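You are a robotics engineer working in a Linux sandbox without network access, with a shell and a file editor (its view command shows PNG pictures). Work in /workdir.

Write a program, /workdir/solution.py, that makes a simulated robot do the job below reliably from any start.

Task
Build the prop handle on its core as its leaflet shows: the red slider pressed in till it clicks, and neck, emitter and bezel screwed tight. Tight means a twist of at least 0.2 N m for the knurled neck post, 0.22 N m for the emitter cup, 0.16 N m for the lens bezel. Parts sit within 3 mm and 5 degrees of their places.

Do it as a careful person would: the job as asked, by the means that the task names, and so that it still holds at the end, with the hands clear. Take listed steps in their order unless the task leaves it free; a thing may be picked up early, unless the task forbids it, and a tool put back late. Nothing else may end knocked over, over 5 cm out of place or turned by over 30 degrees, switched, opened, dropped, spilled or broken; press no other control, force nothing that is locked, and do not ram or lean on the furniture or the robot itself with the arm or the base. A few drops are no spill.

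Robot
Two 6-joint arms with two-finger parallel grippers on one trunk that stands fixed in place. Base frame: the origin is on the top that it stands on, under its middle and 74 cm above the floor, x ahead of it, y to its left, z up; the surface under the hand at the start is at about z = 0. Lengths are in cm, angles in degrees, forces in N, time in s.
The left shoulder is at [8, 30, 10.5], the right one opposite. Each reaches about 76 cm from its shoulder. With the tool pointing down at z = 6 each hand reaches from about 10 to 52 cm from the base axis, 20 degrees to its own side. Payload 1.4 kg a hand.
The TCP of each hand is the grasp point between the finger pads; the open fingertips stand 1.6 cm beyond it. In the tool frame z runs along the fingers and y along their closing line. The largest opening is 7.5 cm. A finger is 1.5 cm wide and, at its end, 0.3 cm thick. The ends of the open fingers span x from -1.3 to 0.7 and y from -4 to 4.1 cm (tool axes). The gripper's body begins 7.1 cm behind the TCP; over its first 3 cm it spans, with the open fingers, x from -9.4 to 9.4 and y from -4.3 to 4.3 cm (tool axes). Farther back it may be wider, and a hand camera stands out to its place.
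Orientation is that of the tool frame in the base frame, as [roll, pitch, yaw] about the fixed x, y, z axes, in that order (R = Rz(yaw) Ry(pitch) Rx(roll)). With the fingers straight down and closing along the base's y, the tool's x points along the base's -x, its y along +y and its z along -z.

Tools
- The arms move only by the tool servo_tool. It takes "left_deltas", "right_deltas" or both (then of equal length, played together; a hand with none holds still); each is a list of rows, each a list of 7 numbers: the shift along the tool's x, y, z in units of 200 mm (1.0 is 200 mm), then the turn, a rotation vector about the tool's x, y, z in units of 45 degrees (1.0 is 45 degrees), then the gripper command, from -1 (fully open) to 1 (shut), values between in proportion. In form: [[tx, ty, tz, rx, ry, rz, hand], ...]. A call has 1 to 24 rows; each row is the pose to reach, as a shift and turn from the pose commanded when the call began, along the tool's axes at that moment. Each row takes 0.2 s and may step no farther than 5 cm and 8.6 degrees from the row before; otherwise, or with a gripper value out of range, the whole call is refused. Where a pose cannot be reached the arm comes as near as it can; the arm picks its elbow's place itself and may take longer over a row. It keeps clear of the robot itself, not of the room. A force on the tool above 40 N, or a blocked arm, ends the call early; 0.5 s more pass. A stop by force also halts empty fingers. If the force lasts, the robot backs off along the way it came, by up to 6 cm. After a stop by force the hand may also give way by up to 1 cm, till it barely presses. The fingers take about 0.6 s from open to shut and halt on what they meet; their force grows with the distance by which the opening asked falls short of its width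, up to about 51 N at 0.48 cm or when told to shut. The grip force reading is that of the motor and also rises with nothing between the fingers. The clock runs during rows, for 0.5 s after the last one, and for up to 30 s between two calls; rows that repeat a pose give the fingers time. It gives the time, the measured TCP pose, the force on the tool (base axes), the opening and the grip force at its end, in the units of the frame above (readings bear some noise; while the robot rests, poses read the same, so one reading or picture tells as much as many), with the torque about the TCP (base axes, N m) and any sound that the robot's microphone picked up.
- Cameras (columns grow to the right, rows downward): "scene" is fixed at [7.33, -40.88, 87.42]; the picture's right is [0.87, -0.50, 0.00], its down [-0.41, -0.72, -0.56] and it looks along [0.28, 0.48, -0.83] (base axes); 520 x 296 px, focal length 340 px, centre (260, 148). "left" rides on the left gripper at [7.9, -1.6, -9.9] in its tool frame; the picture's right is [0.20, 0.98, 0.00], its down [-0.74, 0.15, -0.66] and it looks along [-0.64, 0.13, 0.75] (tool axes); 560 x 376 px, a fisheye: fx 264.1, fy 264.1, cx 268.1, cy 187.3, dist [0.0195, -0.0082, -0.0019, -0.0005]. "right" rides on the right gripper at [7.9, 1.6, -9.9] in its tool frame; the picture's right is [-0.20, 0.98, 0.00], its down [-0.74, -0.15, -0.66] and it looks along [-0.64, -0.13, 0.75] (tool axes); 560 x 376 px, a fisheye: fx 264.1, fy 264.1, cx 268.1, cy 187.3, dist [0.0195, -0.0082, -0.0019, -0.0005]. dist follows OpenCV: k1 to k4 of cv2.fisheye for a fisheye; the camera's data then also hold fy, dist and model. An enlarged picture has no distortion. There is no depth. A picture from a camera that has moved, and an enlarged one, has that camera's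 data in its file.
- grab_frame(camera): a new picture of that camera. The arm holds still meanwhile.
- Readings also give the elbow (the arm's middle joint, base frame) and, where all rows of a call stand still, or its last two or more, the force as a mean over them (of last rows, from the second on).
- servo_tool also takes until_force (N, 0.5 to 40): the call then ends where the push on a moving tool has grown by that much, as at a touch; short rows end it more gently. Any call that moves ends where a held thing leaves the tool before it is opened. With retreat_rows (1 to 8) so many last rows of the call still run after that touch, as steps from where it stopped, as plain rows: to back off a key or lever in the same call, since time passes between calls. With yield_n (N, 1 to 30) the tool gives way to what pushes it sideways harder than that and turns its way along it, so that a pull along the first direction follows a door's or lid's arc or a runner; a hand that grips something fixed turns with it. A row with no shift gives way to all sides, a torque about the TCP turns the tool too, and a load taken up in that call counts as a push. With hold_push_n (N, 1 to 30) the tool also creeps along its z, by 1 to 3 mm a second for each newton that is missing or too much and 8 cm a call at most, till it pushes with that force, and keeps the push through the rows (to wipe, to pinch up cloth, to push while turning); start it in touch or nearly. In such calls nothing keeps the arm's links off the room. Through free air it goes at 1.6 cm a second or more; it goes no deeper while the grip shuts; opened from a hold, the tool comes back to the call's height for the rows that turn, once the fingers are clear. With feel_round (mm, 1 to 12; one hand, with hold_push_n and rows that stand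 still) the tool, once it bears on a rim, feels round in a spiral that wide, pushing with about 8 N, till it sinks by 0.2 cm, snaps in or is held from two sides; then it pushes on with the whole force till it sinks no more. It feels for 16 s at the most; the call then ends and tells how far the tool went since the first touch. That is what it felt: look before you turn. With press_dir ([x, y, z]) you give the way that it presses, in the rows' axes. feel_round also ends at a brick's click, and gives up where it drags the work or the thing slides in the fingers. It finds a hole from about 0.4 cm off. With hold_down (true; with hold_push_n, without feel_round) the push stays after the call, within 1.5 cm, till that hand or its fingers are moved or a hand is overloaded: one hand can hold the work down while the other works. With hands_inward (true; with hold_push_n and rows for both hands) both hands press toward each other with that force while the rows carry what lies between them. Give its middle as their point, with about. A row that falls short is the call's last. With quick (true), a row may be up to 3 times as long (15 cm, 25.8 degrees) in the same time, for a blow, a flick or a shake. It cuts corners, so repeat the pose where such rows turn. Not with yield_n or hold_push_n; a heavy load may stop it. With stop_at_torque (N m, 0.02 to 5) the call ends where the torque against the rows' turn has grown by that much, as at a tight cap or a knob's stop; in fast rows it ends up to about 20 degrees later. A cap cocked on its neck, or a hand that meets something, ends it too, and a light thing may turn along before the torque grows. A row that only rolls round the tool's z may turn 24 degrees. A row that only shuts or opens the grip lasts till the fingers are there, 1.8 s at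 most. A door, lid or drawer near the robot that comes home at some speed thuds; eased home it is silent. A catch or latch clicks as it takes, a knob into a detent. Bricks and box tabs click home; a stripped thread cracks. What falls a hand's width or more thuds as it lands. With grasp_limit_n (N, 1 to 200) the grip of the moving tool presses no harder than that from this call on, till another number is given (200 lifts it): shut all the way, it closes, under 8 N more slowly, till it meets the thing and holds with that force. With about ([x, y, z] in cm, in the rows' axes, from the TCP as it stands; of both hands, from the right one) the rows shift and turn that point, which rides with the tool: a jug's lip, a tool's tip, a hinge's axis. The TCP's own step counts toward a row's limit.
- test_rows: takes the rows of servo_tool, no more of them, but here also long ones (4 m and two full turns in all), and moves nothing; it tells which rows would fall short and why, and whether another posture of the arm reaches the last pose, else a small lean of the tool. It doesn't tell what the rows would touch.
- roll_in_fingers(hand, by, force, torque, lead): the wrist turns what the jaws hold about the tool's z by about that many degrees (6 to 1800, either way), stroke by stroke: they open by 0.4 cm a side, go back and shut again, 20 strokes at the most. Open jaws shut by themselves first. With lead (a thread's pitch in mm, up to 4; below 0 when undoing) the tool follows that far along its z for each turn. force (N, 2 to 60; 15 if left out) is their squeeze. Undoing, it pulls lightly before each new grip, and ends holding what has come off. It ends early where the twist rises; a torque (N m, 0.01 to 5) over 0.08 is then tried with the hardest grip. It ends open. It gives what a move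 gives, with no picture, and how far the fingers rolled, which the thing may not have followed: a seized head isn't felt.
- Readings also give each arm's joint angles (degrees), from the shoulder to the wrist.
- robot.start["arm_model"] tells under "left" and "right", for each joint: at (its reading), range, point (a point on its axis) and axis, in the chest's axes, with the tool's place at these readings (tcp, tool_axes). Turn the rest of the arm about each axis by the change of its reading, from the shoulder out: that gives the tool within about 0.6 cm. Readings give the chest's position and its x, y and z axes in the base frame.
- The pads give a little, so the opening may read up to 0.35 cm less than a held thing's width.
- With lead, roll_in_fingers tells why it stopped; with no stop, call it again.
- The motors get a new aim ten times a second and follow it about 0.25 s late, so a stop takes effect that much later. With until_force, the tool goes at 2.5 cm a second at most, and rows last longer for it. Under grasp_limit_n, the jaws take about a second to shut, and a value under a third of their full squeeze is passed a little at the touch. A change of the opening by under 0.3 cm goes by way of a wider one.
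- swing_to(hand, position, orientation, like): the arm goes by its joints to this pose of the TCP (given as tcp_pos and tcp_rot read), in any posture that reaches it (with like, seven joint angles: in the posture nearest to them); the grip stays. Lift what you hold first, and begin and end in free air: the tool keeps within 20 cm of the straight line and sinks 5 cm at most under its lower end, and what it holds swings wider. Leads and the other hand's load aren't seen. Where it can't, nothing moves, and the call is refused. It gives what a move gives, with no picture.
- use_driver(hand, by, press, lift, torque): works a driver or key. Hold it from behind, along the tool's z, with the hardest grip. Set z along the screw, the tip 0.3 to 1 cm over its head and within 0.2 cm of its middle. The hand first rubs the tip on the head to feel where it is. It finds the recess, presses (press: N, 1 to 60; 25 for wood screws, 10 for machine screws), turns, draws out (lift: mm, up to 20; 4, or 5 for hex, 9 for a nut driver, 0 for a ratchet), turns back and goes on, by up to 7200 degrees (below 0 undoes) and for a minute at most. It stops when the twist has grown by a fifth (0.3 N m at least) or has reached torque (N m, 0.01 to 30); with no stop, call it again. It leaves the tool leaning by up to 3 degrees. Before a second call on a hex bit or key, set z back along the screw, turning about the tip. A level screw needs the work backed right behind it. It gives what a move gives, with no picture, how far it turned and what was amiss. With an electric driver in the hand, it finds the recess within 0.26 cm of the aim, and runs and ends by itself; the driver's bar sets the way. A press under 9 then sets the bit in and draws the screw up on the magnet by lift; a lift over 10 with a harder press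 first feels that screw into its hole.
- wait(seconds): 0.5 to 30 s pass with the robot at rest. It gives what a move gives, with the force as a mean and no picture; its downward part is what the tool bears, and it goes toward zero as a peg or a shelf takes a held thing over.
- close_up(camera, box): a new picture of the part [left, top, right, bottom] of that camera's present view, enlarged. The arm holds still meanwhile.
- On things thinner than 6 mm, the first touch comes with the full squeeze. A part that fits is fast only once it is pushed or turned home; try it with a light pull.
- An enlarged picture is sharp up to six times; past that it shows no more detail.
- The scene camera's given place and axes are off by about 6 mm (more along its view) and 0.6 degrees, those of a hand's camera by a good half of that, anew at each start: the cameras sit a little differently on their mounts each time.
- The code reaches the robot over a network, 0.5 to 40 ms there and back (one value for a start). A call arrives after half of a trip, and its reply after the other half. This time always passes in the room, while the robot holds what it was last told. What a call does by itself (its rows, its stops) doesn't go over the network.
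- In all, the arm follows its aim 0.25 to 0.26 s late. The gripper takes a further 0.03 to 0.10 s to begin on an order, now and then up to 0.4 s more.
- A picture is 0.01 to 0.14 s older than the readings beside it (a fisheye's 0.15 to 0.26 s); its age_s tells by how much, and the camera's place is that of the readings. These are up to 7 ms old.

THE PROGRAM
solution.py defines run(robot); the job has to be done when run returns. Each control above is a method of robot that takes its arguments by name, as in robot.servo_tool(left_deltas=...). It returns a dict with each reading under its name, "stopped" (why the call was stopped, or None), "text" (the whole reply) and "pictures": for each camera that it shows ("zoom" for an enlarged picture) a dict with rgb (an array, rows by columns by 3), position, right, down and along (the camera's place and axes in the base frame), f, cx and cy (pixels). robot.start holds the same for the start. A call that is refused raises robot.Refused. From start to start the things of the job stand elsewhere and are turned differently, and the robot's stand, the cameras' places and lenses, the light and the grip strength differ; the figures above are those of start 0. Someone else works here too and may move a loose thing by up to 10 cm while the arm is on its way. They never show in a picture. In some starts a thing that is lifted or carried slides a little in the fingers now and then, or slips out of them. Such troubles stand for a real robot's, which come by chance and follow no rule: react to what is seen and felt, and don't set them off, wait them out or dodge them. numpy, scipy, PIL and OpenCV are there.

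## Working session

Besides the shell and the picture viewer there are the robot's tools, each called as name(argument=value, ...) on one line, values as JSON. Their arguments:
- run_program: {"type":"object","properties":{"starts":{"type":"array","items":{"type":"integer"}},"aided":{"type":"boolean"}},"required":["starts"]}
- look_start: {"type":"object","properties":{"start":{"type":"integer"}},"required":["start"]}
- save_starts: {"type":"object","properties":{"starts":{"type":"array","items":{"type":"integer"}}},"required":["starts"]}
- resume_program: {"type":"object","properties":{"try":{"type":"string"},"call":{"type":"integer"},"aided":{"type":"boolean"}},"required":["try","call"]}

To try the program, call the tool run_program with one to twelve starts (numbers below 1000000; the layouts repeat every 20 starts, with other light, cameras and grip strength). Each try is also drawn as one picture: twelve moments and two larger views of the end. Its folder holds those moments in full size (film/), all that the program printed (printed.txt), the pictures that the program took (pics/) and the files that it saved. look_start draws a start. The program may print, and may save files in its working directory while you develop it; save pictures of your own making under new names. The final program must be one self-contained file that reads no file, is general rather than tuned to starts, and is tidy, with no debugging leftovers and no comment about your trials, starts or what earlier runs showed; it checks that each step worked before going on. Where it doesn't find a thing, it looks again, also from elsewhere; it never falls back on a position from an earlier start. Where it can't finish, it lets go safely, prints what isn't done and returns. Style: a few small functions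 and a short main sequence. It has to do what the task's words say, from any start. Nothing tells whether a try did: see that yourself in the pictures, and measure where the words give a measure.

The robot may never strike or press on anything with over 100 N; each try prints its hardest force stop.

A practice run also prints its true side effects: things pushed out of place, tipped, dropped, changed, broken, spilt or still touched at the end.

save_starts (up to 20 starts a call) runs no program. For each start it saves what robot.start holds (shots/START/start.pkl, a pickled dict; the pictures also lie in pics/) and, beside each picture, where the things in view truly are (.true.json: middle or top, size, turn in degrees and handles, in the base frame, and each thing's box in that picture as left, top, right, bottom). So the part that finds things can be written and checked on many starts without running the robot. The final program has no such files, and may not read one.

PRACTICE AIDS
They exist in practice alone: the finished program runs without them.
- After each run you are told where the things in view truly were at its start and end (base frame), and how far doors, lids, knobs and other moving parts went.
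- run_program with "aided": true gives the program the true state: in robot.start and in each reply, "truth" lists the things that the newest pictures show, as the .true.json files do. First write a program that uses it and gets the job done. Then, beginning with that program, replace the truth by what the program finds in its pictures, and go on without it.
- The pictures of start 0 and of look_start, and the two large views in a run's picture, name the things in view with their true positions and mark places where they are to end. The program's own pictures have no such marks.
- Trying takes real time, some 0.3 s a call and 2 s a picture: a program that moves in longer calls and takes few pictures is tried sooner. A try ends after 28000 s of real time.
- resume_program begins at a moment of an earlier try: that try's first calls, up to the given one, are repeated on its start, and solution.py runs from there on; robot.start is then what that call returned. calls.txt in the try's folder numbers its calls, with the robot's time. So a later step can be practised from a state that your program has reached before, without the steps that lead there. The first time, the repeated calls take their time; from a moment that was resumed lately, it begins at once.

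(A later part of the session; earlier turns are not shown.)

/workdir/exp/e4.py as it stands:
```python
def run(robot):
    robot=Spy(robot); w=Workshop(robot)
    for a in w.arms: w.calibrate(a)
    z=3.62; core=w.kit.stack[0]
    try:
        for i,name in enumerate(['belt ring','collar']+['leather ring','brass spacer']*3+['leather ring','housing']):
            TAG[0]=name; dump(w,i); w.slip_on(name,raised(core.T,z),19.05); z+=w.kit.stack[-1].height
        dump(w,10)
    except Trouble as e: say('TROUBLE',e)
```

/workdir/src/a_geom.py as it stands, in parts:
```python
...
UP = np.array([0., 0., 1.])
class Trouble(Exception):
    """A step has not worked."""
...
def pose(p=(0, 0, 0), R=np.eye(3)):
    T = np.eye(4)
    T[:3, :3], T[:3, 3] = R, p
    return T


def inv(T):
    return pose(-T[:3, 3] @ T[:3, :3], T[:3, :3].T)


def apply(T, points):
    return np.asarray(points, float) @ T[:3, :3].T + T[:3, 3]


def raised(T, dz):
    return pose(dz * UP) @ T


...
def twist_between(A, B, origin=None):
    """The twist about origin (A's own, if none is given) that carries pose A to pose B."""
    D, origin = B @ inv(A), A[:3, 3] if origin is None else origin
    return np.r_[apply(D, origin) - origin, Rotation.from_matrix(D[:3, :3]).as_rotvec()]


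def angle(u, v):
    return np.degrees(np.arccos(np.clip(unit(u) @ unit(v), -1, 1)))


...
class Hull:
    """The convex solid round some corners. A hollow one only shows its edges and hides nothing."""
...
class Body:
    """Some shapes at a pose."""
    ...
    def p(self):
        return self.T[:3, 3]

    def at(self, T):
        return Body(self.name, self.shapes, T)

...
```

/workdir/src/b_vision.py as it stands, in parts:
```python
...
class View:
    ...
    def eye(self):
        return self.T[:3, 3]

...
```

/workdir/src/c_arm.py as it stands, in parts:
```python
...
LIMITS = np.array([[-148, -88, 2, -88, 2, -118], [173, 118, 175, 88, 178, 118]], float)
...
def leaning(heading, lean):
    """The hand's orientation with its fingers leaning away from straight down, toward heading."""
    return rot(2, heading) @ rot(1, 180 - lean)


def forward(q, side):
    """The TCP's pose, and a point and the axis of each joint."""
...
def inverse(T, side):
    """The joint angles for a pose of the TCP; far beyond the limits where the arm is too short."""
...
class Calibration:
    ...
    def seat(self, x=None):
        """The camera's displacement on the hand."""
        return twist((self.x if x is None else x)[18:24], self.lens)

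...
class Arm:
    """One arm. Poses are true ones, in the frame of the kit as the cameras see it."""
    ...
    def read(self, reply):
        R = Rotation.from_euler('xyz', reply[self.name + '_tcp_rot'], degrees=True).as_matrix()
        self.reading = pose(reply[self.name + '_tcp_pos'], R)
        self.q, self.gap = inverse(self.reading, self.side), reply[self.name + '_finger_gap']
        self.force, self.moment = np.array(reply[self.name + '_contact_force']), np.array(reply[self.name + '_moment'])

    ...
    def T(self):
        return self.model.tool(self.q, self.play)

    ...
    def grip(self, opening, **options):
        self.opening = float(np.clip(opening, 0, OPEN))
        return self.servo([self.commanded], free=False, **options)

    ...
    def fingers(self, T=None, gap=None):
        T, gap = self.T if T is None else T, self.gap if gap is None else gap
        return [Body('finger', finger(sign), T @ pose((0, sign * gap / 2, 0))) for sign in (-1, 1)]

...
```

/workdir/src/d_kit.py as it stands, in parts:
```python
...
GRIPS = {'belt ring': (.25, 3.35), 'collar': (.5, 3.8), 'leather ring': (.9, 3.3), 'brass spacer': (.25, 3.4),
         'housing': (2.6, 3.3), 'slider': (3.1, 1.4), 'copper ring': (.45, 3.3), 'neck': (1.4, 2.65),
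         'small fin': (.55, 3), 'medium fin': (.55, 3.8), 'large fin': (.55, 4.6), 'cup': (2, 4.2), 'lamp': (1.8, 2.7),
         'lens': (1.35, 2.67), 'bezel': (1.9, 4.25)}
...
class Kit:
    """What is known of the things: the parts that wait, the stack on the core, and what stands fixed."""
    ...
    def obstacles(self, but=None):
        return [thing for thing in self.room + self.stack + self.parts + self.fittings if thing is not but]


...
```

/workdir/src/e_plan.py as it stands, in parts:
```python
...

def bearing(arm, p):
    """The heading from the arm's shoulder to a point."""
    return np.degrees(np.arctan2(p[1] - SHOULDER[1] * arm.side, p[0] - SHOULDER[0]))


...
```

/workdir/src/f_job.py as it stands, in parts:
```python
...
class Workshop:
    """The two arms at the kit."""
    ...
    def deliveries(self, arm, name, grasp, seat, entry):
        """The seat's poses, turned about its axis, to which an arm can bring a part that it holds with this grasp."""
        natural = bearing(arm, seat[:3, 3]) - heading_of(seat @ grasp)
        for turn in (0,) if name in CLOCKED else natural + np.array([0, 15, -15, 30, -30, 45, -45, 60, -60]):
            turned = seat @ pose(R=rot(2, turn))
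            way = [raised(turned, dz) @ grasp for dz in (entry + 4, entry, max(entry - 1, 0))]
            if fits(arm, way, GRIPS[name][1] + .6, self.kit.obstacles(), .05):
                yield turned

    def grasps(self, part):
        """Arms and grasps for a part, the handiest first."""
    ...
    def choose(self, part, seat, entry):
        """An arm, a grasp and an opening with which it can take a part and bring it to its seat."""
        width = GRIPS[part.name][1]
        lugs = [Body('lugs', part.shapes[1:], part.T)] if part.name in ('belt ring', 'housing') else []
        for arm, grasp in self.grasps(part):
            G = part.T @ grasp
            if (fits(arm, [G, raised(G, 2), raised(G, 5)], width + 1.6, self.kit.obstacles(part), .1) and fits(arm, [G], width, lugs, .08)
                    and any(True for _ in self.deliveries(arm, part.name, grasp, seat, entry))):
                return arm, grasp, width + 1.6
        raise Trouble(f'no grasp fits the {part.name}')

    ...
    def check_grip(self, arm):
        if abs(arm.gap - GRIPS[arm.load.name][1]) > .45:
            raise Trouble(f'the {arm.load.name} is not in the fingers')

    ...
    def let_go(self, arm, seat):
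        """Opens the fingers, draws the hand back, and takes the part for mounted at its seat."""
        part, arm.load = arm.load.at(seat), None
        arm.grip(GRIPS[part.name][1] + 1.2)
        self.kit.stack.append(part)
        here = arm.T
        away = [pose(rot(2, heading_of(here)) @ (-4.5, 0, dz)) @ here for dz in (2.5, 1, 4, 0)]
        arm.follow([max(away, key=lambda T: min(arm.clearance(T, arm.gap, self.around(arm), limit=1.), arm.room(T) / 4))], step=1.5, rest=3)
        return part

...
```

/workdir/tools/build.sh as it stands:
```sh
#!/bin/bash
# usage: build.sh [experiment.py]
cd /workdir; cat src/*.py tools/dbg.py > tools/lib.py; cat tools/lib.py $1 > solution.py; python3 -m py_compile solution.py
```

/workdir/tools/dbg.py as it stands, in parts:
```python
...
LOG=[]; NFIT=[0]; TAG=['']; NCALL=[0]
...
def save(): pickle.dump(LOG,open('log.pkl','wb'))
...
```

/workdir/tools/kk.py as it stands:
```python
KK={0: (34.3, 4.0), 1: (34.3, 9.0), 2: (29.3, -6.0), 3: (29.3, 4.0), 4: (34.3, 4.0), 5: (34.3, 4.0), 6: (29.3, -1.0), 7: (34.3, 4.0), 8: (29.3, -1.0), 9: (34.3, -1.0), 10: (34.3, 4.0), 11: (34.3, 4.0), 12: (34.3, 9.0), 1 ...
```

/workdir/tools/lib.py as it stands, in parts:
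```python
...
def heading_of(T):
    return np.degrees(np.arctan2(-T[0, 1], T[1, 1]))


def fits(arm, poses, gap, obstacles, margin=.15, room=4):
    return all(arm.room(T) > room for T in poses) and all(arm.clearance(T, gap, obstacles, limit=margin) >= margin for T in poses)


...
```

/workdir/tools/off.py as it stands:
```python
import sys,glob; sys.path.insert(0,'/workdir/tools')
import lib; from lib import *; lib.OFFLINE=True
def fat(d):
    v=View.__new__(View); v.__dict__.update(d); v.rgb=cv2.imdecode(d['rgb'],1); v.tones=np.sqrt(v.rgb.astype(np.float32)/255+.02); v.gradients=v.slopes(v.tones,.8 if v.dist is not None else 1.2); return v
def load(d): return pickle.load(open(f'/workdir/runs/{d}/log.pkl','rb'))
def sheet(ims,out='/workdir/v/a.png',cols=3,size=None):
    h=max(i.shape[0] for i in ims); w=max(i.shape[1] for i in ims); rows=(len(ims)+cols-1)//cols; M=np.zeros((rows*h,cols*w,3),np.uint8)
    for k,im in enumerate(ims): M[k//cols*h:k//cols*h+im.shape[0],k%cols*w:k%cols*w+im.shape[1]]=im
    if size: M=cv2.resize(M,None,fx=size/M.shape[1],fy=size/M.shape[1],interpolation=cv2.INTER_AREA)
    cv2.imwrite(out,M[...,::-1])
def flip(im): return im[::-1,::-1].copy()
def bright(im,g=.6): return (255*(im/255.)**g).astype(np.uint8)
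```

run_program(starts=[0,2,13], aided=true)

```text
start 0: the program ran to its end; ended at 102 s after 44 calls; force stops 0; side effects: prop belt ring is still touched; picture: runs/016_start0/film.png
truly, at the start (base frame, cm): belt ring middle [34.3, 14.1, 2.3], turned -90.0 degrees; ribbed collar middle [42.1, 30.0, 2.5], turned -90.0 degrees; leather grip ring middle [26.5, 22.5, 2.8], turned -90.0 degrees; brass spacer middle [34.3, 37.5, 2.3], turned -90.0 degrees; leather grip ring middle [42.1, 15.0, 2.8], turned -90.0 degrees; brass spacer middle [26.5, 30.0, 2.3], turned -90.0 degrees; leather grip ring middle [34.3, 22.5, 2.8], turned -90.0 degrees; brass spacer middle [26.5, 15.0, 2.3], turned -90.0 degrees; leather grip ring middle [42.1, 22.5, 2.8], turned -90.0 degrees; switch housing middle [33.6, 30.0, 4.1], turned -90.0 degrees; copper ring middle [26.5, -22.6, 2.4], turned -90.0 degrees; small cooling fin middle [26.5, -7.0, 2.5], turned -90.0 degrees; medium cooling fin middle [42.1, -22.6, 2.5], turned -90.0 degrees; large cooling fin middle [34.3, -7.0, 2.5], turned -90.0 degrees; lamp module middle [51.5, -21.6, 2.4], turned 124.0 degrees; green lens middle [46.7, 0.0, 2.2], turned 127.0 degrees
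truly, at the end (base frame, cm): belt ring middle [33.0, 15.3, 6.4], turned -8.0 degrees; ribbed collar middle [41.1, 30.4, 2.5], turned -90.0 degrees; leather grip ring middle [25.5, 22.8, 2.8], turned -90.0 degrees; brass spacer middle [33.3, 37.9, 2.3], turned -90.0 degrees; leather grip ring middle [41.2, 15.4, 2.8], turned -90.0 degrees; brass spacer middle [25.5, 30.3, 2.3], turned -90.0 degrees; leather grip ring middle [33.3, 22.9, 2.8], turned -90.0 degrees; brass spacer middle [25.6, 15.3, 2.3], turned -90.0 degrees; leather grip ring middle [41.1, 22.9, 2.8], turned -90.0 degrees; switch housing middle [32.5, 30.3, 4.1], turned -90.0 degrees; copper ring middle [25.8, -22.3, 2.4], turned -90.0 degrees; small cooling fin middle [25.7, -6.7, 2.5], turned -90.0 degrees; medium cooling fin middle [41.4, -22.2, 2.5], turned -90.0 degrees; large cooling fin middle [33.5, -6.7, 2.5], turned -90.0 degrees; lamp module middle [50.8, -21.2, 2.4], turned 124.0 degrees; green lens middle [45.8, 0.4, 2.2], turned 127.0 degrees
TROUBLE the belt ring is not in the fingers

start 2: the program ran to its end; ended at 100 s after 45 calls; force stops 0; side effects: prop belt ring is still touched; picture: runs/016_start2/film.png
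truly, at the start (base frame, cm): belt ring middle [29.3, 4.1, 2.3], turned -90.0 degrees; ribbed collar middle [37.1, 20.0, 2.5], turned -90.0 degrees; leather grip ring middle [21.5, 12.5, 2.8], turned -90.0 degrees; brass spacer middle [29.3, 27.5, 2.3], turned -90.0 degrees; leather grip ring middle [37.1, 5.0, 2.8], turned -90.0 degrees; brass spacer middle [21.5, 20.0, 2.3], turned -90.0 degrees; leather grip ring middle [29.3, 12.5, 2.8], turned -90.0 degrees; brass spacer middle [21.5, 5.0, 2.3], turned -90.0 degrees; leather grip ring middle [37.1, 12.5, 2.8], turned -90.0 degrees; switch housing middle [28.6, 20.0, 4.1], turned -90.0 degrees; copper ring middle [21.5, -32.6, 2.4], turned -90.0 degrees; small cooling fin middle [21.5, -17.0, 2.5], turned -90.0 degrees; medium cooling fin middle [37.1, -32.6, 2.5], turned -90.0 degrees; large cooling fin middle [29.3, -17.0, 2.5], turned -90.0 degrees; lamp module middle [12.3, -0.2, 1.2], turned -103.0 degrees; green lens middle [18.6, -8.5, 2.2], turned 99.0 degrees
truly, at the end (base frame, cm): belt ring middle [29.5, 4.9, 8.5], turned -19.0 degrees; ribbed collar middle [36.7, 20.2, 2.5], turned -90.0 degrees; leather grip ring middle [21.1, 12.6, 2.8], turned -90.0 degrees; brass spacer middle [28.9, 27.7, 2.3], turned -90.0 degrees; leather grip ring middle [36.7, 5.2, 2.8], turned -90.0 degrees; brass spacer middle [21.1, 20.1, 2.3], turned -90.0 degrees; leather grip ring middle [28.9, 12.7, 2.8], turned -90.0 degrees; brass spacer middle [21.1, 5.1, 2.3], turned -90.0 degrees; leather grip ring middle [36.7, 12.7, 2.8], turned -90.0 degrees; switch housing middle [28.2, 20.2, 4.1], turned -90.0 degrees; copper ring middle [21.2, -32.5, 2.4], turned -90.0 degrees; small cooling fin middle [21.2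, -16.9, 2.5], turned -90.0 degrees; medium cooling fin middle [36.8, -32.4, 2.5], turned -90.0 degrees; large cooling fin middle [29.0, -16.9, 2.5], turned -90.0 degrees; lamp module middle [12.3, -0.2, 1.2], turned -103.0 degrees; green lens middle [18.3, -8.4, 2.2], turned 99.0 degrees
TROUBLE the belt ring is not in the fingers

start 13: the program ran to its end; ended at 108 s after 48 calls; force stops 0; side effects: prop belt ring is still touched; picture: runs/016_start13/film.png
truly, at the start (base frame, cm): belt ring middle [34.3, 24.1, 2.3], turned -90.0 degrees; ribbed collar middle [42.1, 40.0, 2.5], turned -90.0 degrees; leather grip ring middle [26.5, 32.5, 2.8], turned -90.0 degrees; brass spacer middle [34.3, 47.5, 2.3], turned -90.0 degrees; leather grip ring middle [42.1, 25.0, 2.8], turned -90.0 degrees; brass spacer middle [26.5, 40.0, 2.3], turned -90.0 degrees; leather grip ring middle [34.3, 32.5, 2.8], turned -90.0 degrees; brass spacer middle [26.5, 25.0, 2.3], turned -90.0 degrees; leather grip ring middle [42.1, 32.5, 2.8], turned -90.0 degrees; switch housing middle [33.6, 40.0, 4.1], turned -90.0 degrees; copper ring middle [26.5, -12.6, 2.4], turned -90.0 degrees; small cooling fin middle [26.5, 3.0, 2.5], turned -90.0 degrees; medium cooling fin middle [42.1, -12.6, 2.5], turned -90.0 degrees; large cooling fin middle [34.3, 3.0, 2.5], turned -90.0 degrees; lamp module middle [47.4, -7.1, 2.4], turned 19.0 degrees; green lens middle [17.7, 9.6, 1.0], turned 84.0 degrees
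truly, at the end (base frame, cm): belt ring middle [33.0, 25.3, 8.2], turned -18.0 degrees; ribbed collar middle [42.1, 40.0, 2.5], turned -90.0 degrees; leather grip ring middle [26.5, 32.5, 2.8], turned -90.0 degrees; brass spacer middle [34.3, 47.5, 2.3], turned -90.0 degrees; leather grip ring middle [42.1, 25.0, 2.8], turned -90.0 degrees; brass spacer middle [26.5, 40.0, 2.3], turned -90.0 degrees; leather grip ring middle [34.3, 32.5, 2.8], turned -90.0 degrees; brass spacer middle [26.5, 25.0, 2.3], turned -90.0 degrees; leather grip ring middle [42.1, 32.5, 2.8], turned -90.0 degrees; switch housing middle [33.6, 40.0, 4.1], turned -90.0 degrees; copper ring middle [26.5, -12.6, 2.4], turned -90.0 degrees; small cooling fin middle [26.5, 3.0, 2.5], turned -90.0 degrees; medium cooling fin middle [42.1, -12.6, 2.5], turned -90.0 degrees; large cooling fin middle [34.3, 3.0, 2.5], turned -90.0 degrees; lamp module middle [47.4, -7.1, 2.4], turned 19.0 degrees; green lens middle [17.7, 9.6, 1.0], turned 84.0 degrees
TROUBLE the belt ring is not in the fingers
```

```bash
cd /workdir && cut -c1-170 runs/016_start0/trace.txt | grep -v "servo_tool.*gap 7" | tail -32; grep CHOOSE runs/016*/trace.txt
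```

```text
[14] fit 6 19 bodies s=0.68 x=[-0.1   0.06  0.02] [-0.01  0.14  0.21] cpu 0.5
[15] TRAVEL left [32.28 30.27 11.  ] -60 cpu 0.1
[16] fit 7 19 bodies s=0.68 x=[0.09 0.   0.08] [ 0.51 -0.14 -0.14] cpu 0.7
[17] TRAVEL left [26. 32. 17.] 0 cpu 0.2
[19] TRAVEL right [ 30. -28.  15.] 0 cpu 0.1
[20] fit 8 2 bodies s=0.46 x=[0.23 0.28 0.05] [-0.46 -0.28  0.23] cpu 0.1
[22] TRAVEL right [ 38.28 -16.73  12.  ] 0 cpu 0.2
[23] fit 9 19 bodies s=0.75 x=[ 0.02 -1.52 -0.36] [1.14 1.17 0.91] cpu 0.4
[24] TRAVEL right [ 36.28 -13.73  11.  ] 45 cpu 0.1
[25] fit 10 19 bodies s=0.72 x=[-0.04 -0.01  0.14] [-0.07  0.23 -0.  ] cpu 0.5
[26] TRAVEL right [ 29.28 -18.73  10.  ] -10 cpu 0.2
[27] fit 11 19 bodies s=0.69 x=[-0.04 -0.01  0.  ] [ 0.05  0.13 -0.02] cpu 0.5
[28] TRAVEL right [ 29.28 -20.73  17.  ] 20 cpu 0.1
[29] fit 12 19 bodies s=0.70 x=[ 0.   -0.05 -0.04] [-0.03  0.05 -0.08] cpu 0.4
[30] TRAVEL right [34.28 -9.73 21.  ] 45 cpu 0.1
[31] fit 13 19 bodies s=0.71 x=[-0.01 -0.04 -0.03] [-0.08  0.13 -0.06] cpu 0.6
[32] TRAVEL right [ 32.28 -19.73  11.  ] 60 cpu 0.1
[33] fit 14 19 bodies s=0.62 x=[-0.02  0.01 -0.01] [-0.23 -0.04  0.02] cpu 0.6
[34] TRAVEL right [ 26. -32.  17.] 0 cpu 0.1
[34] CHOOSE belt ring left heading -18 lean 40 cpu 0.0
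[35] TRAVEL right [29.03 -6.88 21.55] 70 cpu 0.2
[36] servo_tool l 23  t 90.4 p [33.77, 15.03, 7.1] F [0.1, -0.5, -0.2] M [-0.01, 0.0, -0.02] gap 4.99 0.1 |  
[36] TRAVEL left [33.61 16.48  7.09] -18 cpu 0.1
[37] fit 15 19 bodies s=0.68 x=[-0.12 -0.    0.14] [-0.21  0.    0.09] cpu 0.6
[38] fit 16 belt ring s=0.76 x=[0.   0.03 0.08] [ 0.06 -0.34  0.08] cpu 0.2
[39] servo_tool l 3  t 92.4 p [33.72, 14.99, 4.4] F [-0.9, 0.4, 0.5] M [0.02, 0.04, 0.0] gap 4.99 0.0 |  
[40] servo_tool l 4 {'until_force': 8} t 93.7 p [33.75, 14.97, 3.23] F [-1.1, 0.4, 2.6] M [-0.05, 0.04, -0.03] gap 4.99 0.1 |  
[41] servo_tool l 2  t 94.6 p [33.82, 15.03, 3.19] F [0.4, 0.3, 0.9] M [0.02, -0.01, 0.01] gap 4.99 0.3 |  
[42] servo_tool l 1 {'grasp_limit_n': 200} t 100.1 p [33.92, 14.91, 3.28] F [-2.1, -1.3, 2.7] M [0.16, -0.03, 0.06] gap 2.16 51.2 |  
[43] servo_tool l 4  t 101.4 p [33.5, 15.0, 4.09] F [6.1, -4.2, -11.0] M [0.0, -0.06, 0.0] gap 1.06 51.3 |  
[44] servo_tool l 3  t 102.5 p [33.95, 14.96, 8.89] F [-0.3, 0.0, -2.0] M [-0.02, -0.04, -0.02] gap 0.3 50.4 |  
[44] TROUBLE the belt ring is not in the fingers
runs/016_start0/trace.txt:[34] CHOOSE belt ring left heading -18 lean 40 cpu 0.0
runs/016_start13/trace.txt:[37] CHOOSE belt ring left heading -18 lean 40 cpu 0.0
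runs/016_start2/trace.txt:[33] CHOOSE belt ring left heading -18 lean 40 cpu 0.1
```

```bash
cd /workdir && python3 - <<'E'
s=open('src/f_job.py').read()
a=s.index("        lugs = [Body("); b=s.index("        raise Trouble(f'no grasp fits")
s=s[:a]+'''        corners = [shape.corners for shape in part.shapes[1:] if isinstance(part.shapes[0], Lathe)]
        lugs = [Body('lug', [Hull(np.concatenate(corners))], part.T)] if corners else []
        for arm, grasp in self.grasps(part):
            G = part.T @ grasp
            if (fits(arm, [G, raised(G, 2), raised(G, 5)], width + 1.6, self.kit.obstacles(part) + lugs, .1)
                    and fits(arm, [G], width, lugs, .2) and any(True for _ in self.deliveries(arm, part.name, grasp, seat, entry))):
                return arm, grasp, width + 1.6
'''+s[b:]
open('src/f_job.py','w').write(s)
E
tools/build.sh exp/e4.py; cat > /tmp/a.py <<'E'
import sys; sys.path.insert(0,'tools')
from off import *
from kk import KK
class R: pass
for s in (0,1,2,3,6,9,13):
    r=R(); r.start=pickle.load(open(f'shots/{s}/start.pkl','rb'))
    w=Workshop.__new__(Workshop); w.kit=Kit(np.array(KK[s])); w.arms=[Arm(r,'left'),Arm(r,'right')]; core=w.kit.stack[0]; z=3.62; out=[]; lib.TRACE=lambda *a:None; t=time.time()
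    for name in ['belt ring','collar']+['leather ring','brass spacer']*3+['leather ring','housing','slider','copper ring','neck','small fin','medium fin','large fin','cup']:
        part=next(p for p in w.kit.parts if p.name==name); seat=raised(core.T,z); top=max(b.p[2]+b.height for b in w.kit.stack)
        if name=='slider': seat=pose((-2.45,0,-2))@seat; top=z
        try:
            arm,g,o=w.choose(part,seat,top-seat[2,3]); d=next(w.deliveries(arm,name,g,seat,top-seat[2,3]))
            out.append(f'{name[:4]} {arm.name[0]} {heading_of(part.T@g):.0f}/{180-angle(g[:3,2],UP):.0f}>{heading_of(d@g):.0f}')
        except Trouble as e: out.append(name+' FAIL')
        w.kit.parts.remove(part); w.kit.stack.append(part.at(seat)); z+={'slider':0,'neck':1.8}.get(name,part.height)
    print(s,round(time.time()-t,1),'; '.join(out))
E
export OMP_NUM_THREADS=1 OPENBLAS_NUM_THREADS=1; python3 /tmp/a.py
```

```text
0 0.5 belt l -72/40>-72; coll l -18/40>-43; leat l -18/40>-43; bras l 18/40>-43; leat l -18/40>-43; bras l -18/40>-43; leat l -18/40>-43; bras l -54/40>-43; leat l -18/40>-43; hous l -0/40>-0; slid r 90/40>90; copp r 18/40>36; neck r 18/40>51; smal r 54/40>51; medi r 18/40>51; larg r 54/40>51; cup r 18/40>51
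1 0.8 belt l -72/40>-72; coll l 18/40>-37; leat l -18/40>-37; bras l 18/40>-37; leat l -18/40>-37; bras l 18/40>-37; leat l -18/40>-37; bras l -18/40>-37; leat l -18/40>-37; hous l -0/40>-0; slid r 90/40>90; copp r 18/40>40; neck r 18/40>55; smal r 54/45>55; medi r 18/45>55; larg l -54/40>-37; cup r 18/45>55
2 0.7 belt l -72/40>-72; coll l -18/40>-58; leat l -54/40>-58; bras l -18/40>-58; leat l -54/40>-58; bras l -18/40>-58; leat l -54/40>-58; bras l -54/40>-58; leat l -18/40>-58; housing FAIL; slid r -0/40>-0; copp r -18/40>47; neck r 18/40>47; smal r 54/40>47; medi r -18/40>47; larg r 18/40>47; cup r 18/40>47
3 0.6 belt l -72/40>-72; coll l -18/40>-49; leat l -18/40>-49; bras l 18/40>-49; leat l -18/40>-49; bras l -18/40>-49; leat l -18/40>-49; bras l -54/40>-49; leat l -18/40>-49; hous l -0/40>-0; slid r 90/40>90; copp r 18/40>42; neck r 18/40>57; smal r 54/40>57; medi r 18/40>57; larg r 54/40>57; cup r 18/40>57
6 0.6 belt l -72/40>-72; coll l -18/40>-54; leat l -54/40>-54; bras l 18/40>-54; leat l -18/40>-54; bras l -18/40>-54; leat l -18/40>-54; bras l -54/40>-54; leat l -18/40>-54; hous l -0/45>-0; slid r 90/40>90; copp r 18/40>37; neck r 18/40>52; smal r 54/40>52; medi r 18/40>52; larg r 54/40>52; cup r 18/40>52
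9 0.7 belt l -72/40>-72; coll l -18/40>-48; leat l -18/40>-48; bras l 18/40>-48; leat l -18/40>-48; bras l -18/40>-48; leat l -18/40>-48; bras l -54/40>-48; leat l -18/40>-48; hous l -0/45>-0; slid r -0/40>-0; copp r 18/40>47; neck r 18/40>47; smal r 54/40>47; medi r 18/40>47; larg r 18/40>47; cup r 18/40>47
13 1.0 belt l -72/40>-72; coll l 18/40>-30; leat l 18/40>-30; bras l 18/40>-30; leat l -18/40>-30; bras l 18/40>-30; leat l 18/40>-30; bras l -18/40>-30; leat l 18/40>-30; hous l -0/40>-0; slid l -0/40>-0; copp r 54/45>43; neck r 54/45>58; smal l -54/40>-30; medi l -54/40>-30; larg l -54/40>-30; cup l -54/40>-30
```

```bash
cd /workdir && python3 - <<'E'
s=open('src/f_job.py').read()
s=s.replace("if fits(arm, way, GRIPS[name][1] + .6,","if fits(arm, way, width_of(name, grasp) + .6,")
s=s.replace("        width = GRIPS[part.name][1]\n","")
s=s.replace("            G = part.T @ grasp\n            if (fits","            G, width = part.T @ grasp, width_of(part.name, grasp)\n            if (fits")
s=s.replace("abs(arm.gap - GRIPS[arm.load.name][1]) > .45","abs(arm.gap - width_of(arm.load.name, inv(arm.load.T))) > .4")
s=s.replace("arm.grip(GRIPS[part.name][1] + 1.2)","arm.grip(arm.gap + 1.2)")
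open('src/f_job.py','w').write(s)
s=open('src/e_plan.py').read()
s=s.replace('''def bearing(''','''def width_of(name, grasp):
    """How wide a part is between the fingers."""
    return .58 if name == 'slider' and abs(grasp[0, 1]) > .7 else GRIPS[name][1]


def bearing(''')
open('src/e_plan.py','w').write(s)
s=open('src/d_kit.py').read()
s=s.replace("'housing': (2.6, 3.3)","'housing': (3.4, 3.3)")
open('src/d_kit.py','w').write(s)
E
tools/build.sh exp/e4.py; export OMP_NUM_THREADS=1 OPENBLAS_NUM_THREADS=1; python3 /tmp/a.py | grep -o "hous[^;]*;"
```

```text
hous l -0/40>-0;
hous l -0/40>-0;
housing FAIL;
hous l -0/45>-0;
housing FAIL;
hous l -0/45>-0;
hous l -0/40>-0;
```

run_program(starts=[0,2,13], aided=true)

```text
start 0: the program ran to its end; ended at 176 s after 100 calls; force stops 0; side effects: none; picture: runs/017_start0/film.png
truly, at the start (base frame, cm): belt ring middle [34.3, 14.1, 2.3], turned -90.0 degrees; ribbed collar middle [42.1, 30.0, 2.5], turned -90.0 degrees; leather grip ring middle [26.5, 22.5, 2.8], turned -90.0 degrees; brass spacer middle [34.3, 37.5, 2.3], turned -90.0 degrees; leather grip ring middle [42.1, 15.0, 2.8], turned -90.0 degrees; brass spacer middle [26.5, 30.0, 2.3], turned -90.0 degrees; leather grip ring middle [34.3, 22.5, 2.8], turned -90.0 degrees; brass spacer middle [26.5, 15.0, 2.3], turned -90.0 degrees; leather grip ring middle [42.1, 22.5, 2.8], turned -90.0 degrees; switch housing middle [33.6, 30.0, 4.1], turned -90.0 degrees; copper ring middle [26.5, -22.6, 2.4], turned -90.0 degrees; small cooling fin middle [26.5, -7.0, 2.5], turned -90.0 degrees; medium cooling fin middle [42.1, -22.6, 2.5], turned -90.0 degrees; large cooling fin middle [34.3, -7.0, 2.5], turned -90.0 degrees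; lamp module middle [51.5, -21.6, 2.4], turned 124.0 degrees; green lens middle [46.7, 0.0, 2.2], turned 127.0 degrees
truly, at the end (base frame, cm): belt ring middle [33.5, 3.1, 3.9], turned -91.0 degrees; ribbed collar middle [33.5, 4.0, 4.6], turned -150.0 degrees; leather grip ring middle [26.5, 22.5, 2.8], turned -90.0 degrees; brass spacer middle [34.3, 37.5, 2.3], turned -90.0 degrees; leather grip ring middle [42.1, 15.0, 2.8], turned -90.0 degrees; brass spacer middle [26.5, 30.0, 2.3], turned -90.0 degrees; leather grip ring middle [34.3, 22.5, 2.8], turned -90.0 degrees; brass spacer middle [26.5, 15.0, 2.3], turned -90.0 degrees; leather grip ring middle [42.1, 22.5, 2.8], turned -90.0 degrees; switch housing middle [33.6, 30.0, 4.1], turned -90.0 degrees; copper ring middle [26.5, -22.6, 2.4], turned -90.0 degrees; small cooling fin middle [26.5, -7.0, 2.5], turned -90.0 degrees; medium cooling fin middle [42.1, -22.6, 2.5], turned -90.0 degrees; large cooling fin middle [34.3, -7.0, 2.5], turned -90.0 degrees; lamp module middle [51.5, -21.6, 2.4], turned 124.0 degrees; green lens middle [46.7, 0.0, 2.2], turned 127.0 degrees
TROUBLE the leather ring is not in the fingers

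start 2: the program ran to its end; ended at 292 s after 191 calls; force stops 0; side effects: none; picture: runs/017_start2/film.png
truly, at the start (base frame, cm): belt ring middle [29.3, 4.1, 2.3], turned -90.0 degrees; ribbed collar middle [37.1, 20.0, 2.5], turned -90.0 degrees; leather grip ring middle [21.5, 12.5, 2.8], turned -90.0 degrees; brass spacer middle [29.3, 27.5, 2.3], turned -90.0 degrees; leather grip ring middle [37.1, 5.0, 2.8], turned -90.0 degrees; brass spacer middle [21.5, 20.0, 2.3], turned -90.0 degrees; leather grip ring middle [29.3, 12.5, 2.8], turned -90.0 degrees; brass spacer middle [21.5, 5.0, 2.3], turned -90.0 degrees; leather grip ring middle [37.1, 12.5, 2.8], turned -90.0 degrees; switch housing middle [28.6, 20.0, 4.1], turned -90.0 degrees; copper ring middle [21.5, -32.6, 2.4], turned -90.0 degrees; small cooling fin middle [21.5, -17.0, 2.5], turned -90.0 degrees; medium cooling fin middle [37.1, -32.6, 2.5], turned -90.0 degrees; large cooling fin middle [29.3, -17.0, 2.5], turned -90.0 degrees; lamp module middle [12.3, -0.2, 1.2], turned -103.0 degrees; green lens middle [18.6, -8.5, 2.2], turned 99.0 degrees
truly, at the end (base frame, cm): belt ring middle [28.5, -6.9, 3.8], turned -89.0 degrees; ribbed collar middle [28.5, -6.0, 4.6], turned -131.0 degrees; leather grip ring middle [28.5, -6.0, 5.9], turned -94.0 degrees; brass spacer middle [28.5, -5.9, 6.9], turned -139.0 degrees; leather grip ring middle [28.5, -6.0, 8.0], turned -95.0 degrees; brass spacer middle [21.5, 20.0, 2.3], turned -90.0 degrees; leather grip ring middle [29.3, 12.5, 2.8], turned -90.0 degrees; brass spacer middle [21.5, 5.0, 2.3], turned -90.0 degrees; leather grip ring middle [37.1, 12.5, 2.8], turned -90.0 degrees; switch housing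 middle [28.6, 20.0, 4.1], turned -90.0 degrees; copper ring middle [21.5, -32.6, 2.4], turned -90.0 degrees; small cooling fin middle [21.5, -17.0, 2.5], turned -90.0 degrees; medium cooling fin middle [37.1, -32.6, 2.5], turned -90.0 degrees; large cooling fin middle [29.3, -17.0, 2.5], turned -90.0 degrees; lamp module middle [12.3, -0.2, 1.2], turned -103.0 degrees; green lens middle [18.6, -8.5, 2.2], turned 99.0 degrees
TROUBLE the brass spacer is not in the fingers

start 13: the program ran to its end; ended at 192 s after 111 calls; force stops 0; side effects: none; picture: runs/017_start13/film.png
truly, at the start (base frame, cm): belt ring middle [34.3, 24.1, 2.3], turned -90.0 degrees; ribbed collar middle [42.1, 40.0, 2.5], turned -90.0 degrees; leather grip ring middle [26.5, 32.5, 2.8], turned -90.0 degrees; brass spacer middle [34.3, 47.5, 2.3], turned -90.0 degrees; leather grip ring middle [42.1, 25.0, 2.8], turned -90.0 degrees; brass spacer middle [26.5, 40.0, 2.3], turned -90.0 degrees; leather grip ring middle [34.3, 32.5, 2.8], turned -90.0 degrees; brass spacer middle [26.5, 25.0, 2.3], turned -90.0 degrees; leather grip ring middle [42.1, 32.5, 2.8], turned -90.0 degrees; switch housing middle [33.6, 40.0, 4.1], turned -90.0 degrees; copper ring middle [26.5, -12.6, 2.4], turned -90.0 degrees; small cooling fin middle [26.5, 3.0, 2.5], turned -90.0 degrees; medium cooling fin middle [42.1, -12.6, 2.5], turned -90.0 degrees; large cooling fin middle [34.3, 3.0, 2.5], turned -90.0 degrees; lamp module middle [47.4, -7.1, 2.4], turned 19.0 degrees; green lens middle [17.7, 9.6, 1.0], turned 84.0 degrees
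truly, at the end (base frame, cm): belt ring middle [33.5, 13.1, 3.9], turned -91.0 degrees; ribbed collar middle [33.5, 14.1, 4.6], turned -145.0 degrees; leather grip ring middle [26.5, 32.5, 2.8], turned -90.0 degrees; brass spacer middle [34.3, 47.5, 2.3], turned -90.0 degrees; leather grip ring middle [42.1, 25.0, 2.8], turned -90.0 degrees; brass spacer middle [26.5, 40.0, 2.3], turned -90.0 degrees; leather grip ring middle [34.3, 32.5, 2.8], turned -90.0 degrees; brass spacer middle [26.5, 25.0, 2.3], turned -90.0 degrees; leather grip ring middle [42.1, 32.5, 2.8], turned -90.0 degrees; switch housing middle [33.6, 40.0, 4.1], turned -90.0 degrees; copper ring middle [26.5, -12.6, 2.4], turned -90.0 degrees; small cooling fin middle [26.5, 3.0, 2.5], turned -90.0 degrees; medium cooling fin middle [42.1, -12.6, 2.5], turned -90.0 degrees; large cooling fin middle [34.3, 3.0, 2.5], turned -90.0 degrees; lamp module middle [47.4, -7.1, 2.4], turned 19.0 degrees; green lens middle [17.7, 9.6, 1.0], turned 84.0 degrees
TROUBLE the leather ring is not in the fingers
```

```bash
cd /workdir; for s in 0 2 13; do tail -9 runs/017_start$s/trace.txt | cut -c1-150; done; grep -h "MEASURE\|LOWER\|SEAT" runs/017_start2/trace.txt runs/017_start0/trace.txt | cut -c1-190
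```

```text
[93] servo_tool l 7 {'until_force': 8} t 169.8 p [26.01, 22.62, 7.51] F [0.7, 0.6, 1.2] M [-0.01, 0.08, 0.01] gap 4.92 0.1 |  left hand out of reach, 
[94] servo_tool l 3  t 170.5 p [26.01, 22.62, 7.51] F [0.2, 0.4, 0.6] M [0.04, 0.11, 0.02] gap 4.92 0.1 |  left hand out of reach, approached as far a
[95] servo_tool l 3  t 171.2 p [26.01, 22.62, 7.51] F [0.5, -0.6, 1.2] M [0.04, 0.11, 0.01] gap 4.92 0.0 |  left hand out of reach, approached as far 
[96] servo_tool l 3  t 171.9 p [26.01, 22.62, 7.51] F [1.0, -0.9, 0.6] M [0.04, 0.11, 0.04] gap 4.92 0.0 |  left hand out of reach, approached as far 
[97] servo_tool l 3  t 172.6 p [26.01, 22.62, 7.51] F [0.6, -0.9, 0.2] M [0.07, 0.09, 0.04] gap 4.92 0.0 |  left hand out of reach, approached as far 
[98] servo_tool l 1 {'grasp_limit_n': 200} t 173.5 p [26.02, 22.62, 7.49] F [-0.4, -0.8, -0.9] M [0.05, 0.05, -0.01] gap 0.0 35.5 |  
[99] servo_tool l 6  t 175.2 p [26.03, 22.62, 10.71] F [0.3, 0.2, -1.0] M [0.03, -0.03, -0.03] gap 0.0 35.4 |  
[100] servo_tool l 2  t 176.1 p [26.06, 22.71, 14.66] F [-0.9, -0.7, -1.5] M [-0.01, -0.07, 0.0] gap 0.0 34.7 |  
[100] TROUBLE the leather ring is not in the fingers
[184] servo_tool l 10 {'until_force': 8} t 285.6 p [21.91, 18.5, 8.07] F [0.4, -0.4, 1.1] M [-0.04, 0.05, 0.01] gap 5.04 0.0 |  left hand out of reach
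[185] servo_tool l 4  t 286.3 p [21.9, 18.5, 8.07] F [-0.3, -0.5, 0.0] M [-0.03, 0.01, 0.02] gap 5.04 0.1 |  left hand out of reach, approached as far
[186] servo_tool l 4  t 287.1 p [21.9, 18.5, 8.07] F [0.3, -1.0, -0.1] M [-0.03, 0.01, -0.01] gap 5.04 0.0 |  left hand out of reach, approached as fa
[187] servo_tool l 4  t 287.8 p [21.9, 18.51, 8.07] F [1.3, -0.2, -0.1] M [0.01, 0.03, 0.0] gap 5.04 0.1 |  left hand out of reach, approached as far 
[188] servo_tool l 4  t 288.5 p [21.9, 18.51, 8.06] F [1.0, 0.3, 0.5] M [-0.04, 0.03, -0.01] gap 5.04 0.0 |  left hand out of reach, approached as far
[189] servo_tool l 1 {'grasp_limit_n': 200} t 289.6 p [21.93, 18.47, 8.1] F [0.7, 0.3, 0.0] M [-0.01, 0.03, 0.0] gap 0.0 40.3 |  
[190] servo_tool l 7  t 291.6 p [22.44, 17.45, 12.11] F [-0.4, 0.7, -2.2] M [0.03, 0.0, -0.01] gap 0.0 40.4 |  
[191] servo_tool l 2  t 292.5 p [22.49, 17.4, 16.02] F [0.2, 0.5, -0.9] M [-0.03, -0.02, -0.04] gap 0.0 41.2 |  
[191] TROUBLE the brass spacer is not in the fingers
[104] servo_tool l 10 {'until_force': 8} t 185.6 p [26.66, 30.32, 9.38] F [1.6, -0.7, 0.5] M [0.0, -0.01, -0.04] gap 4.91 0.0 |  left hand out of reac
[105] servo_tool l 4  t 186.3 p [26.66, 30.31, 9.4] F [-0.1, -0.2, 0.6] M [0.01, 0.0, 0.03] gap 4.91 0.2 |  left hand out of reach, approached as far 
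[106] servo_tool l 4  t 187.0 p [26.66, 30.31, 9.39] F [-0.3, -0.4, 0.5] M [-0.02, 0.09, -0.04] gap 4.91 0.0 |  left hand out of reach, approached as 
[107] servo_tool l 4  t 187.8 p [26.66, 30.31, 9.39] F [0.4, -0.6, 0.3] M [-0.03, 0.03, 0.0] gap 4.91 0.3 |  left hand out of reach, approached as far
[108] servo_tool l 4  t 188.5 p [26.65, 30.31, 9.39] F [-0.2, 0.4, -0.6] M [-0.03, 0.0, -0.02] gap 4.91 0.0 |  left hand out of reach, approached as f
[109] servo_tool l 1 {'grasp_limit_n': 200} t 189.4 p [26.69, 30.35, 9.36] F [0.0, -0.7, -0.2] M [0.0, -0.02, -0.04] gap 0.0 41.5 |  
[110] servo_tool l 7  t 191.3 p [27.26, 29.6, 13.08] F [-0.1, 1.1, -1.1] M [0.0, 0.02, 0.01] gap 0.0 41.3 |  
[111] servo_tool l 2  t 192.2 p [27.2, 29.75, 17.06] F [0.2, -0.4, -1.9] M [-0.03, -0.03, 0.04] gap 0.0 41.5 |  
[111] TROUBLE the leather ring is not in the fingers
[53] MEASURE belt ring seen 2 change [-0.08 -0.2   0.03] [-0.1  -0.19 -0.51] at [-0.07 -0.27 19.53] tilt 0.3 ([28.4, -7.0, 19.8], -90.0, 0)
[58] MEASURE belt ring seen 2 change [-0.09  0.08  0.02] [ 0.07 -0.08 -0.12] at [-0.1   0.08 19.55] tilt 0.2 ([28.4, -6.7, 19.8], -90.0, 0)
[61] LOWER belt ring True [-0.02  0.04 14.42] [np.float64(14.629999999999999)]
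[65] SEAT belt ring [ 0.02  0.03 -0.07] [0.11 0.   0.59] 0.78 ([28.6, -6.9, 3.9], -89.0, 0)
[83] MEASURE collar seen 2 change [ 0.11 -0.05  0.09] [-0.32  0.16  0.03] at [ 0.1  -0.1  19.79] tilt 0.4 ([28.6, -6.1, 20.3], -131.0, 0)
[90] MEASURE collar seen 2 change [-0.07 -0.05 -0.01] [ 0.03  0.1  -0.01] at [-0.11  0.01 19.42] tilt 0.1 ([28.4, -6.0, 19.9], -130.0, 0)
[95] LOWER collar True [-0.02 -0.1  14.01] [np.float64(14.129999999999999)]
[99] SEAT collar [-0.04 -0.04 -0.04] [-0.11 -0.09  0.  ] 0.62 ([28.5, -6.0, 4.6], -131.0, 0)
[117] MEASURE leather ring seen 2 change [-0.05 -0.08  0.  ] [ 0.05  0.09 -0.02] at [ 0.03 -0.07 19.57] tilt 0.1 ([28.5, -6.1, 20.4], -94.0, 0)
[122] LOWER leather ring True [-0.05  0.02 13.2 ] [np.float64(13.129999999999999)]
[126] SEAT leather ring [0.01 0.09 0.05] [ 0.24 -0.   -0.  ] 0.61 ([28.5, -6.0, 5.9], -94.0, 0)
[147] MEASURE brass spacer seen 2 change [-0.08 -0.   -0.  ] [-0.05 -0.2  -0.01] at [-0.07 -0.   19.7 ] tilt 0.3 ([28.4, -6.0, 20.0], -130.0, 0)
[150] LOWER brass spacer True [ 0.02 -0.04 11.35] [np.float64(11.53)]
[154] SEAT brass spacer [ 0.03 -0.   -0.01] [ 0.03 -0.03 -0.  ] 0.77 ([28.5, -6.0, 6.9], -139.0, 0)
[171] MEASURE leather ring seen 2 change [-0.07 -0.08 -0.03] [-0.16  0.21 -0.03] at [-0.06 -0.02 19.57] tilt 0.4 ([28.4, -6.0, 20.4], -95.0, 0)
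[174] LOWER leather ring True [-0.02  0.02 11.  ] [np.float64(11.03)]
[178] SEAT leather ring [-0.08  0.1   0.08] [-0.47 -0.25  0.  ] 0.5 ([28.5, -6.0, 8.0], -95.0, 0)
[54] MEASURE belt ring seen 2 change [-0.01  0.07 -0.01] [-0.02  0.81  0.09] at [-0.02  0.04 19.61] tilt 0.9 ([33.5, 3.1, 19.8], -89.0, 1)
[56] LOWER belt ring True [ 0.   -0.01 14.75] [np.float64(14.629999999999999)]
[60] SEAT belt ring [ 0.01  0.02 -0.  ] [ 0.11 -0.08 -0.61] 0.8 ([33.5, 3.1, 3.9], -91.0, 0)
[79] MEASURE collar seen 2 change [-0.07 -0.13  0.  ] [ 0.57 -0.74 -0.04] at [-0.02 -0.15 19.56] tilt 0.8 ([33.4, 3.8, 20.1], -150.0, 1)
[84] LOWER collar True [-0.11 -0.02 14.1 ] [np.float64(14.129999999999999)]
[88] SEAT collar [0.01 0.04 0.  ] [-0.23 -0.26  0.  ] 0.65 ([33.5, 4.0, 4.6], -150.0, 0)
```

```bash
cd /workdir && export OMP_NUM_THREADS=1 OPENBLAS_NUM_THREADS=1; for s in 0 2 13; do grep "out of reach" runs/017_start$s/trace.txt | sed -n '1p;3p' | cut -c1-520; grep -A1 CHOOSE runs/017_start$s/trace.txt | tail -2; done; python3 - <<'E'
import sys; sys.path.insert(0,'tools')
from off import *
for p,h in (((26.01, 22.62, 7.51),-18),((21.9, 18.5, 8.07),-18),((26.66, 30.31, 9.39),18),((25.8,22.7,3.7),-18),((20.8,5.2,3.1),-54)):
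    T=pose(p,leaning(h,40)); q=inverse(T,1); print(q, forward(q,1)[1][2:5].round(1).tolist(), apply(T,(7.9,-1.6,-9.9)))
st=pickle.load(open('shots/0/start.pkl','rb')); print([j['range'] for j in st['arm_model']['left']['joints']] if 'joints' in st['arm_model']['left'] else st['arm_model']['left'])
E
```

```text
[92] servo_tool l 3  t 169.0 p [26.02, 22.62, 7.52] F [0.3, -1.0, -0.9] M [0.0, 0.01, 0.05] gap 4.92 0.0 |  left hand out of reach, approached as far as the arm can: row 1 (row 1: the arm would meet the robot's body; short by 1.0 cm and 0.0 degrees)
[94] servo_tool l 3  t 170.5 p [26.01, 22.62, 7.51] F [0.2, 0.4, 0.6] M [0.04, 0.11, 0.02] gap 4.92 0.1 |  left hand out of reach, approached as far as the arm can: row 1 (row 1: the arm would meet the robot's body; short by 1.1 cm and 0.0 degrees)
[88] CHOOSE leather ring left heading -18 lean 40 cpu 0.0
[89] servo_tool l 19  t 167.5 p [26.0, 22.56, 7.88] F [1.0, -0.3, 1.4] M [0.08, 0.14, 0.02] gap 4.92 0.0 |  
[179] servo_tool l 24  t 282.5 p [21.99, 18.44, 8.26] F [0.8, -1.1, 0.1] M [0.02, -0.01, -0.01] gap 5.04 0.1 |  left hand out of reach, approached as far as the arm can: row 21 (row 21: the arm would meet the robot's body; short by 1.0 cm and 2.0 degrees)
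[184] servo_tool l 10 {'until_force': 8} t 285.6 p [21.91, 18.5, 8.07] F [0.4, -0.4, 1.1] M [-0.04, 0.05, 0.01] gap 5.04 0.0 |  left hand out of reach, approached as far as the arm can: row 1 (row 1: the arm would meet the robot's body; short by 0.4 cm and 0.0 degrees)
[178] CHOOSE brass spacer left heading -18 lean 40 cpu 0.0
[179] servo_tool l 24  t 282.5 p [21.99, 18.44, 8.26] F [0.8, -1.1, 0.1] M [0.02, -0.01, -0.01] gap 5.04 0.1 |  left hand out of reach, approached as far as the arm can: row 21 (row 21: the arm would meet the robot's body; short by 1.0 cm and 2.0 degrees)
[100] servo_tool l 19  t 183.5 p [26.69, 30.28, 9.42] F [-0.7, -0.4, 0.4] M [-0.01, 0.01, 0.01] gap 4.91 0.0 |  left hand out of reach, approached as far as the arm can: row 15 (row 15: the arm would meet the robot's body; short by 1.2 cm and 3.0 degrees)
[104] servo_tool l 10 {'until_force': 8} t 185.6 p [26.66, 30.32, 9.38] F [1.6, -0.7, 0.5] M [0.0, -0.01, -0.04] gap 4.91 0.0 |  left hand out of reach, approached as far as the arm can: row 1 (row 1: the arm would meet the robot's body; short by 0.3 cm and 0.0 degrees)
[99] CHOOSE leather ring left heading 18 lean 40 cpu 0.0
[100] servo_tool l 19  t 183.5 p [26.69, 30.28, 9.42] F [-0.7, -0.4, 0.4] M [-0.01, 0.01, 0.01] gap 4.91 0.0 |  left hand out of reach, approached as far as the arm can: row 15 (row 15: the arm would meet the robot's body; short by 1.2 cm and 3.0 degrees)
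[ 21.42 -42.79 149.1   33.74  92.2    2.62] [[-8.8, 35.8, 29.9], [14.6, 26.6, 28.8], [19.0, 24.9, 23.1]] [13.71 24.93 10.02]
[ 45.96 -45.31 147.9   40.87 107.54  22.12] [[-5.7, 42.1, 29.1], [11.9, 23.9, 29.6], [14.9, 20.8, 23.6]] [ 9.6  20.81 10.58]
[  8.12 -42.46 144.2   41.27 106.44  20.59] [[-9.7, 32.2, 30.0], [15.3, 28.7, 30.9], [19.7, 28.0, 25.0]] [15.35 24.95 11.9 ]
[ 21.43 -41.93 157.59  24.39  92.2    2.63] [[-8.6, 35.7, 30.1], [14.4, 26.7, 24.9], [18.8, 25.0, 19.3]] [13.5  25.01  6.21]
[ 60.92 -16.79 147.47   9.52  94.44   5.32] [[3.3, 34.9, 35.8], [14.2, 15.3, 24.4], [16.5, 11.1, 18.7]] [12.21 14.3   5.61]
{'at': [0.23, 24.86, 0.0, 72.75, 82.34, 89.75, 0.34], 'range': [[-148.0, 173.0], [-88.0, 118.0], [0.0, 0.0], [2.0, 175.0], [-88.0, 88.0], [2.0, 178.0], [-118.0, 118.0]], 'point': [[6.0, 30.0, -4.09], [8.0, 29.99, 0.0], [8.0, 29.99, 0.0], [19.1, 29.95, 23.96], [44.18, 29.85, 26.66], [48.13, 29.83, 19.27], [44.19, 29.83, 15.73]], 'axis': [[0.0, 0.0, -1.0], [0.004, 1.0, 0.0], [0.0, 0.0, 0.0], [0.004, 1.0, 0.0], [0.004, 1.0, 0.0], [1.0, -0.004, 0.0009], [-0.0009, 0.0043, 1.0]], 'slides': [False, False, False, False, False, False, False], 'tcp': [39.8, 29.77, 2.63], 'tool_axes': [[-1.0, -0.002, -0.0009], [-0.002, 1.0, -0.0043], [0.0009, -0.0043, -1.0]]}
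```

```bash
cd /workdir && cat > exp/e5.py <<'E'
def run(robot):
    L=Arm(robot,'left'); rng=np.random.default_rng(1); n=0
    while n<500:
        T=pose([rng.uniform(9,32),rng.uniform(-8,42),rng.uniform(2,22)],leaning(rng.uniform(-110,60),rng.uniform(0,50)))
        q=inverse(T,1)
        if min((q-LIMITS[0]).min(),(LIMITS[1]-q).min())<3: continue
        x=twist_between(np.eye(4),inv(L.commanded)@T); row=[*map(float,x[:3]/20),*map(float,np.degrees(x[3:])/45),-1]
        r=robot.test_rows(left_deltas=[row]); LOG.append((T,r['text'])); n+=1
        if n<4: print({k:v for k,v in r.items() if k!='pictures'})
    save()
E
tools/build.sh exp/e5.py
```

```text
(no output)
```

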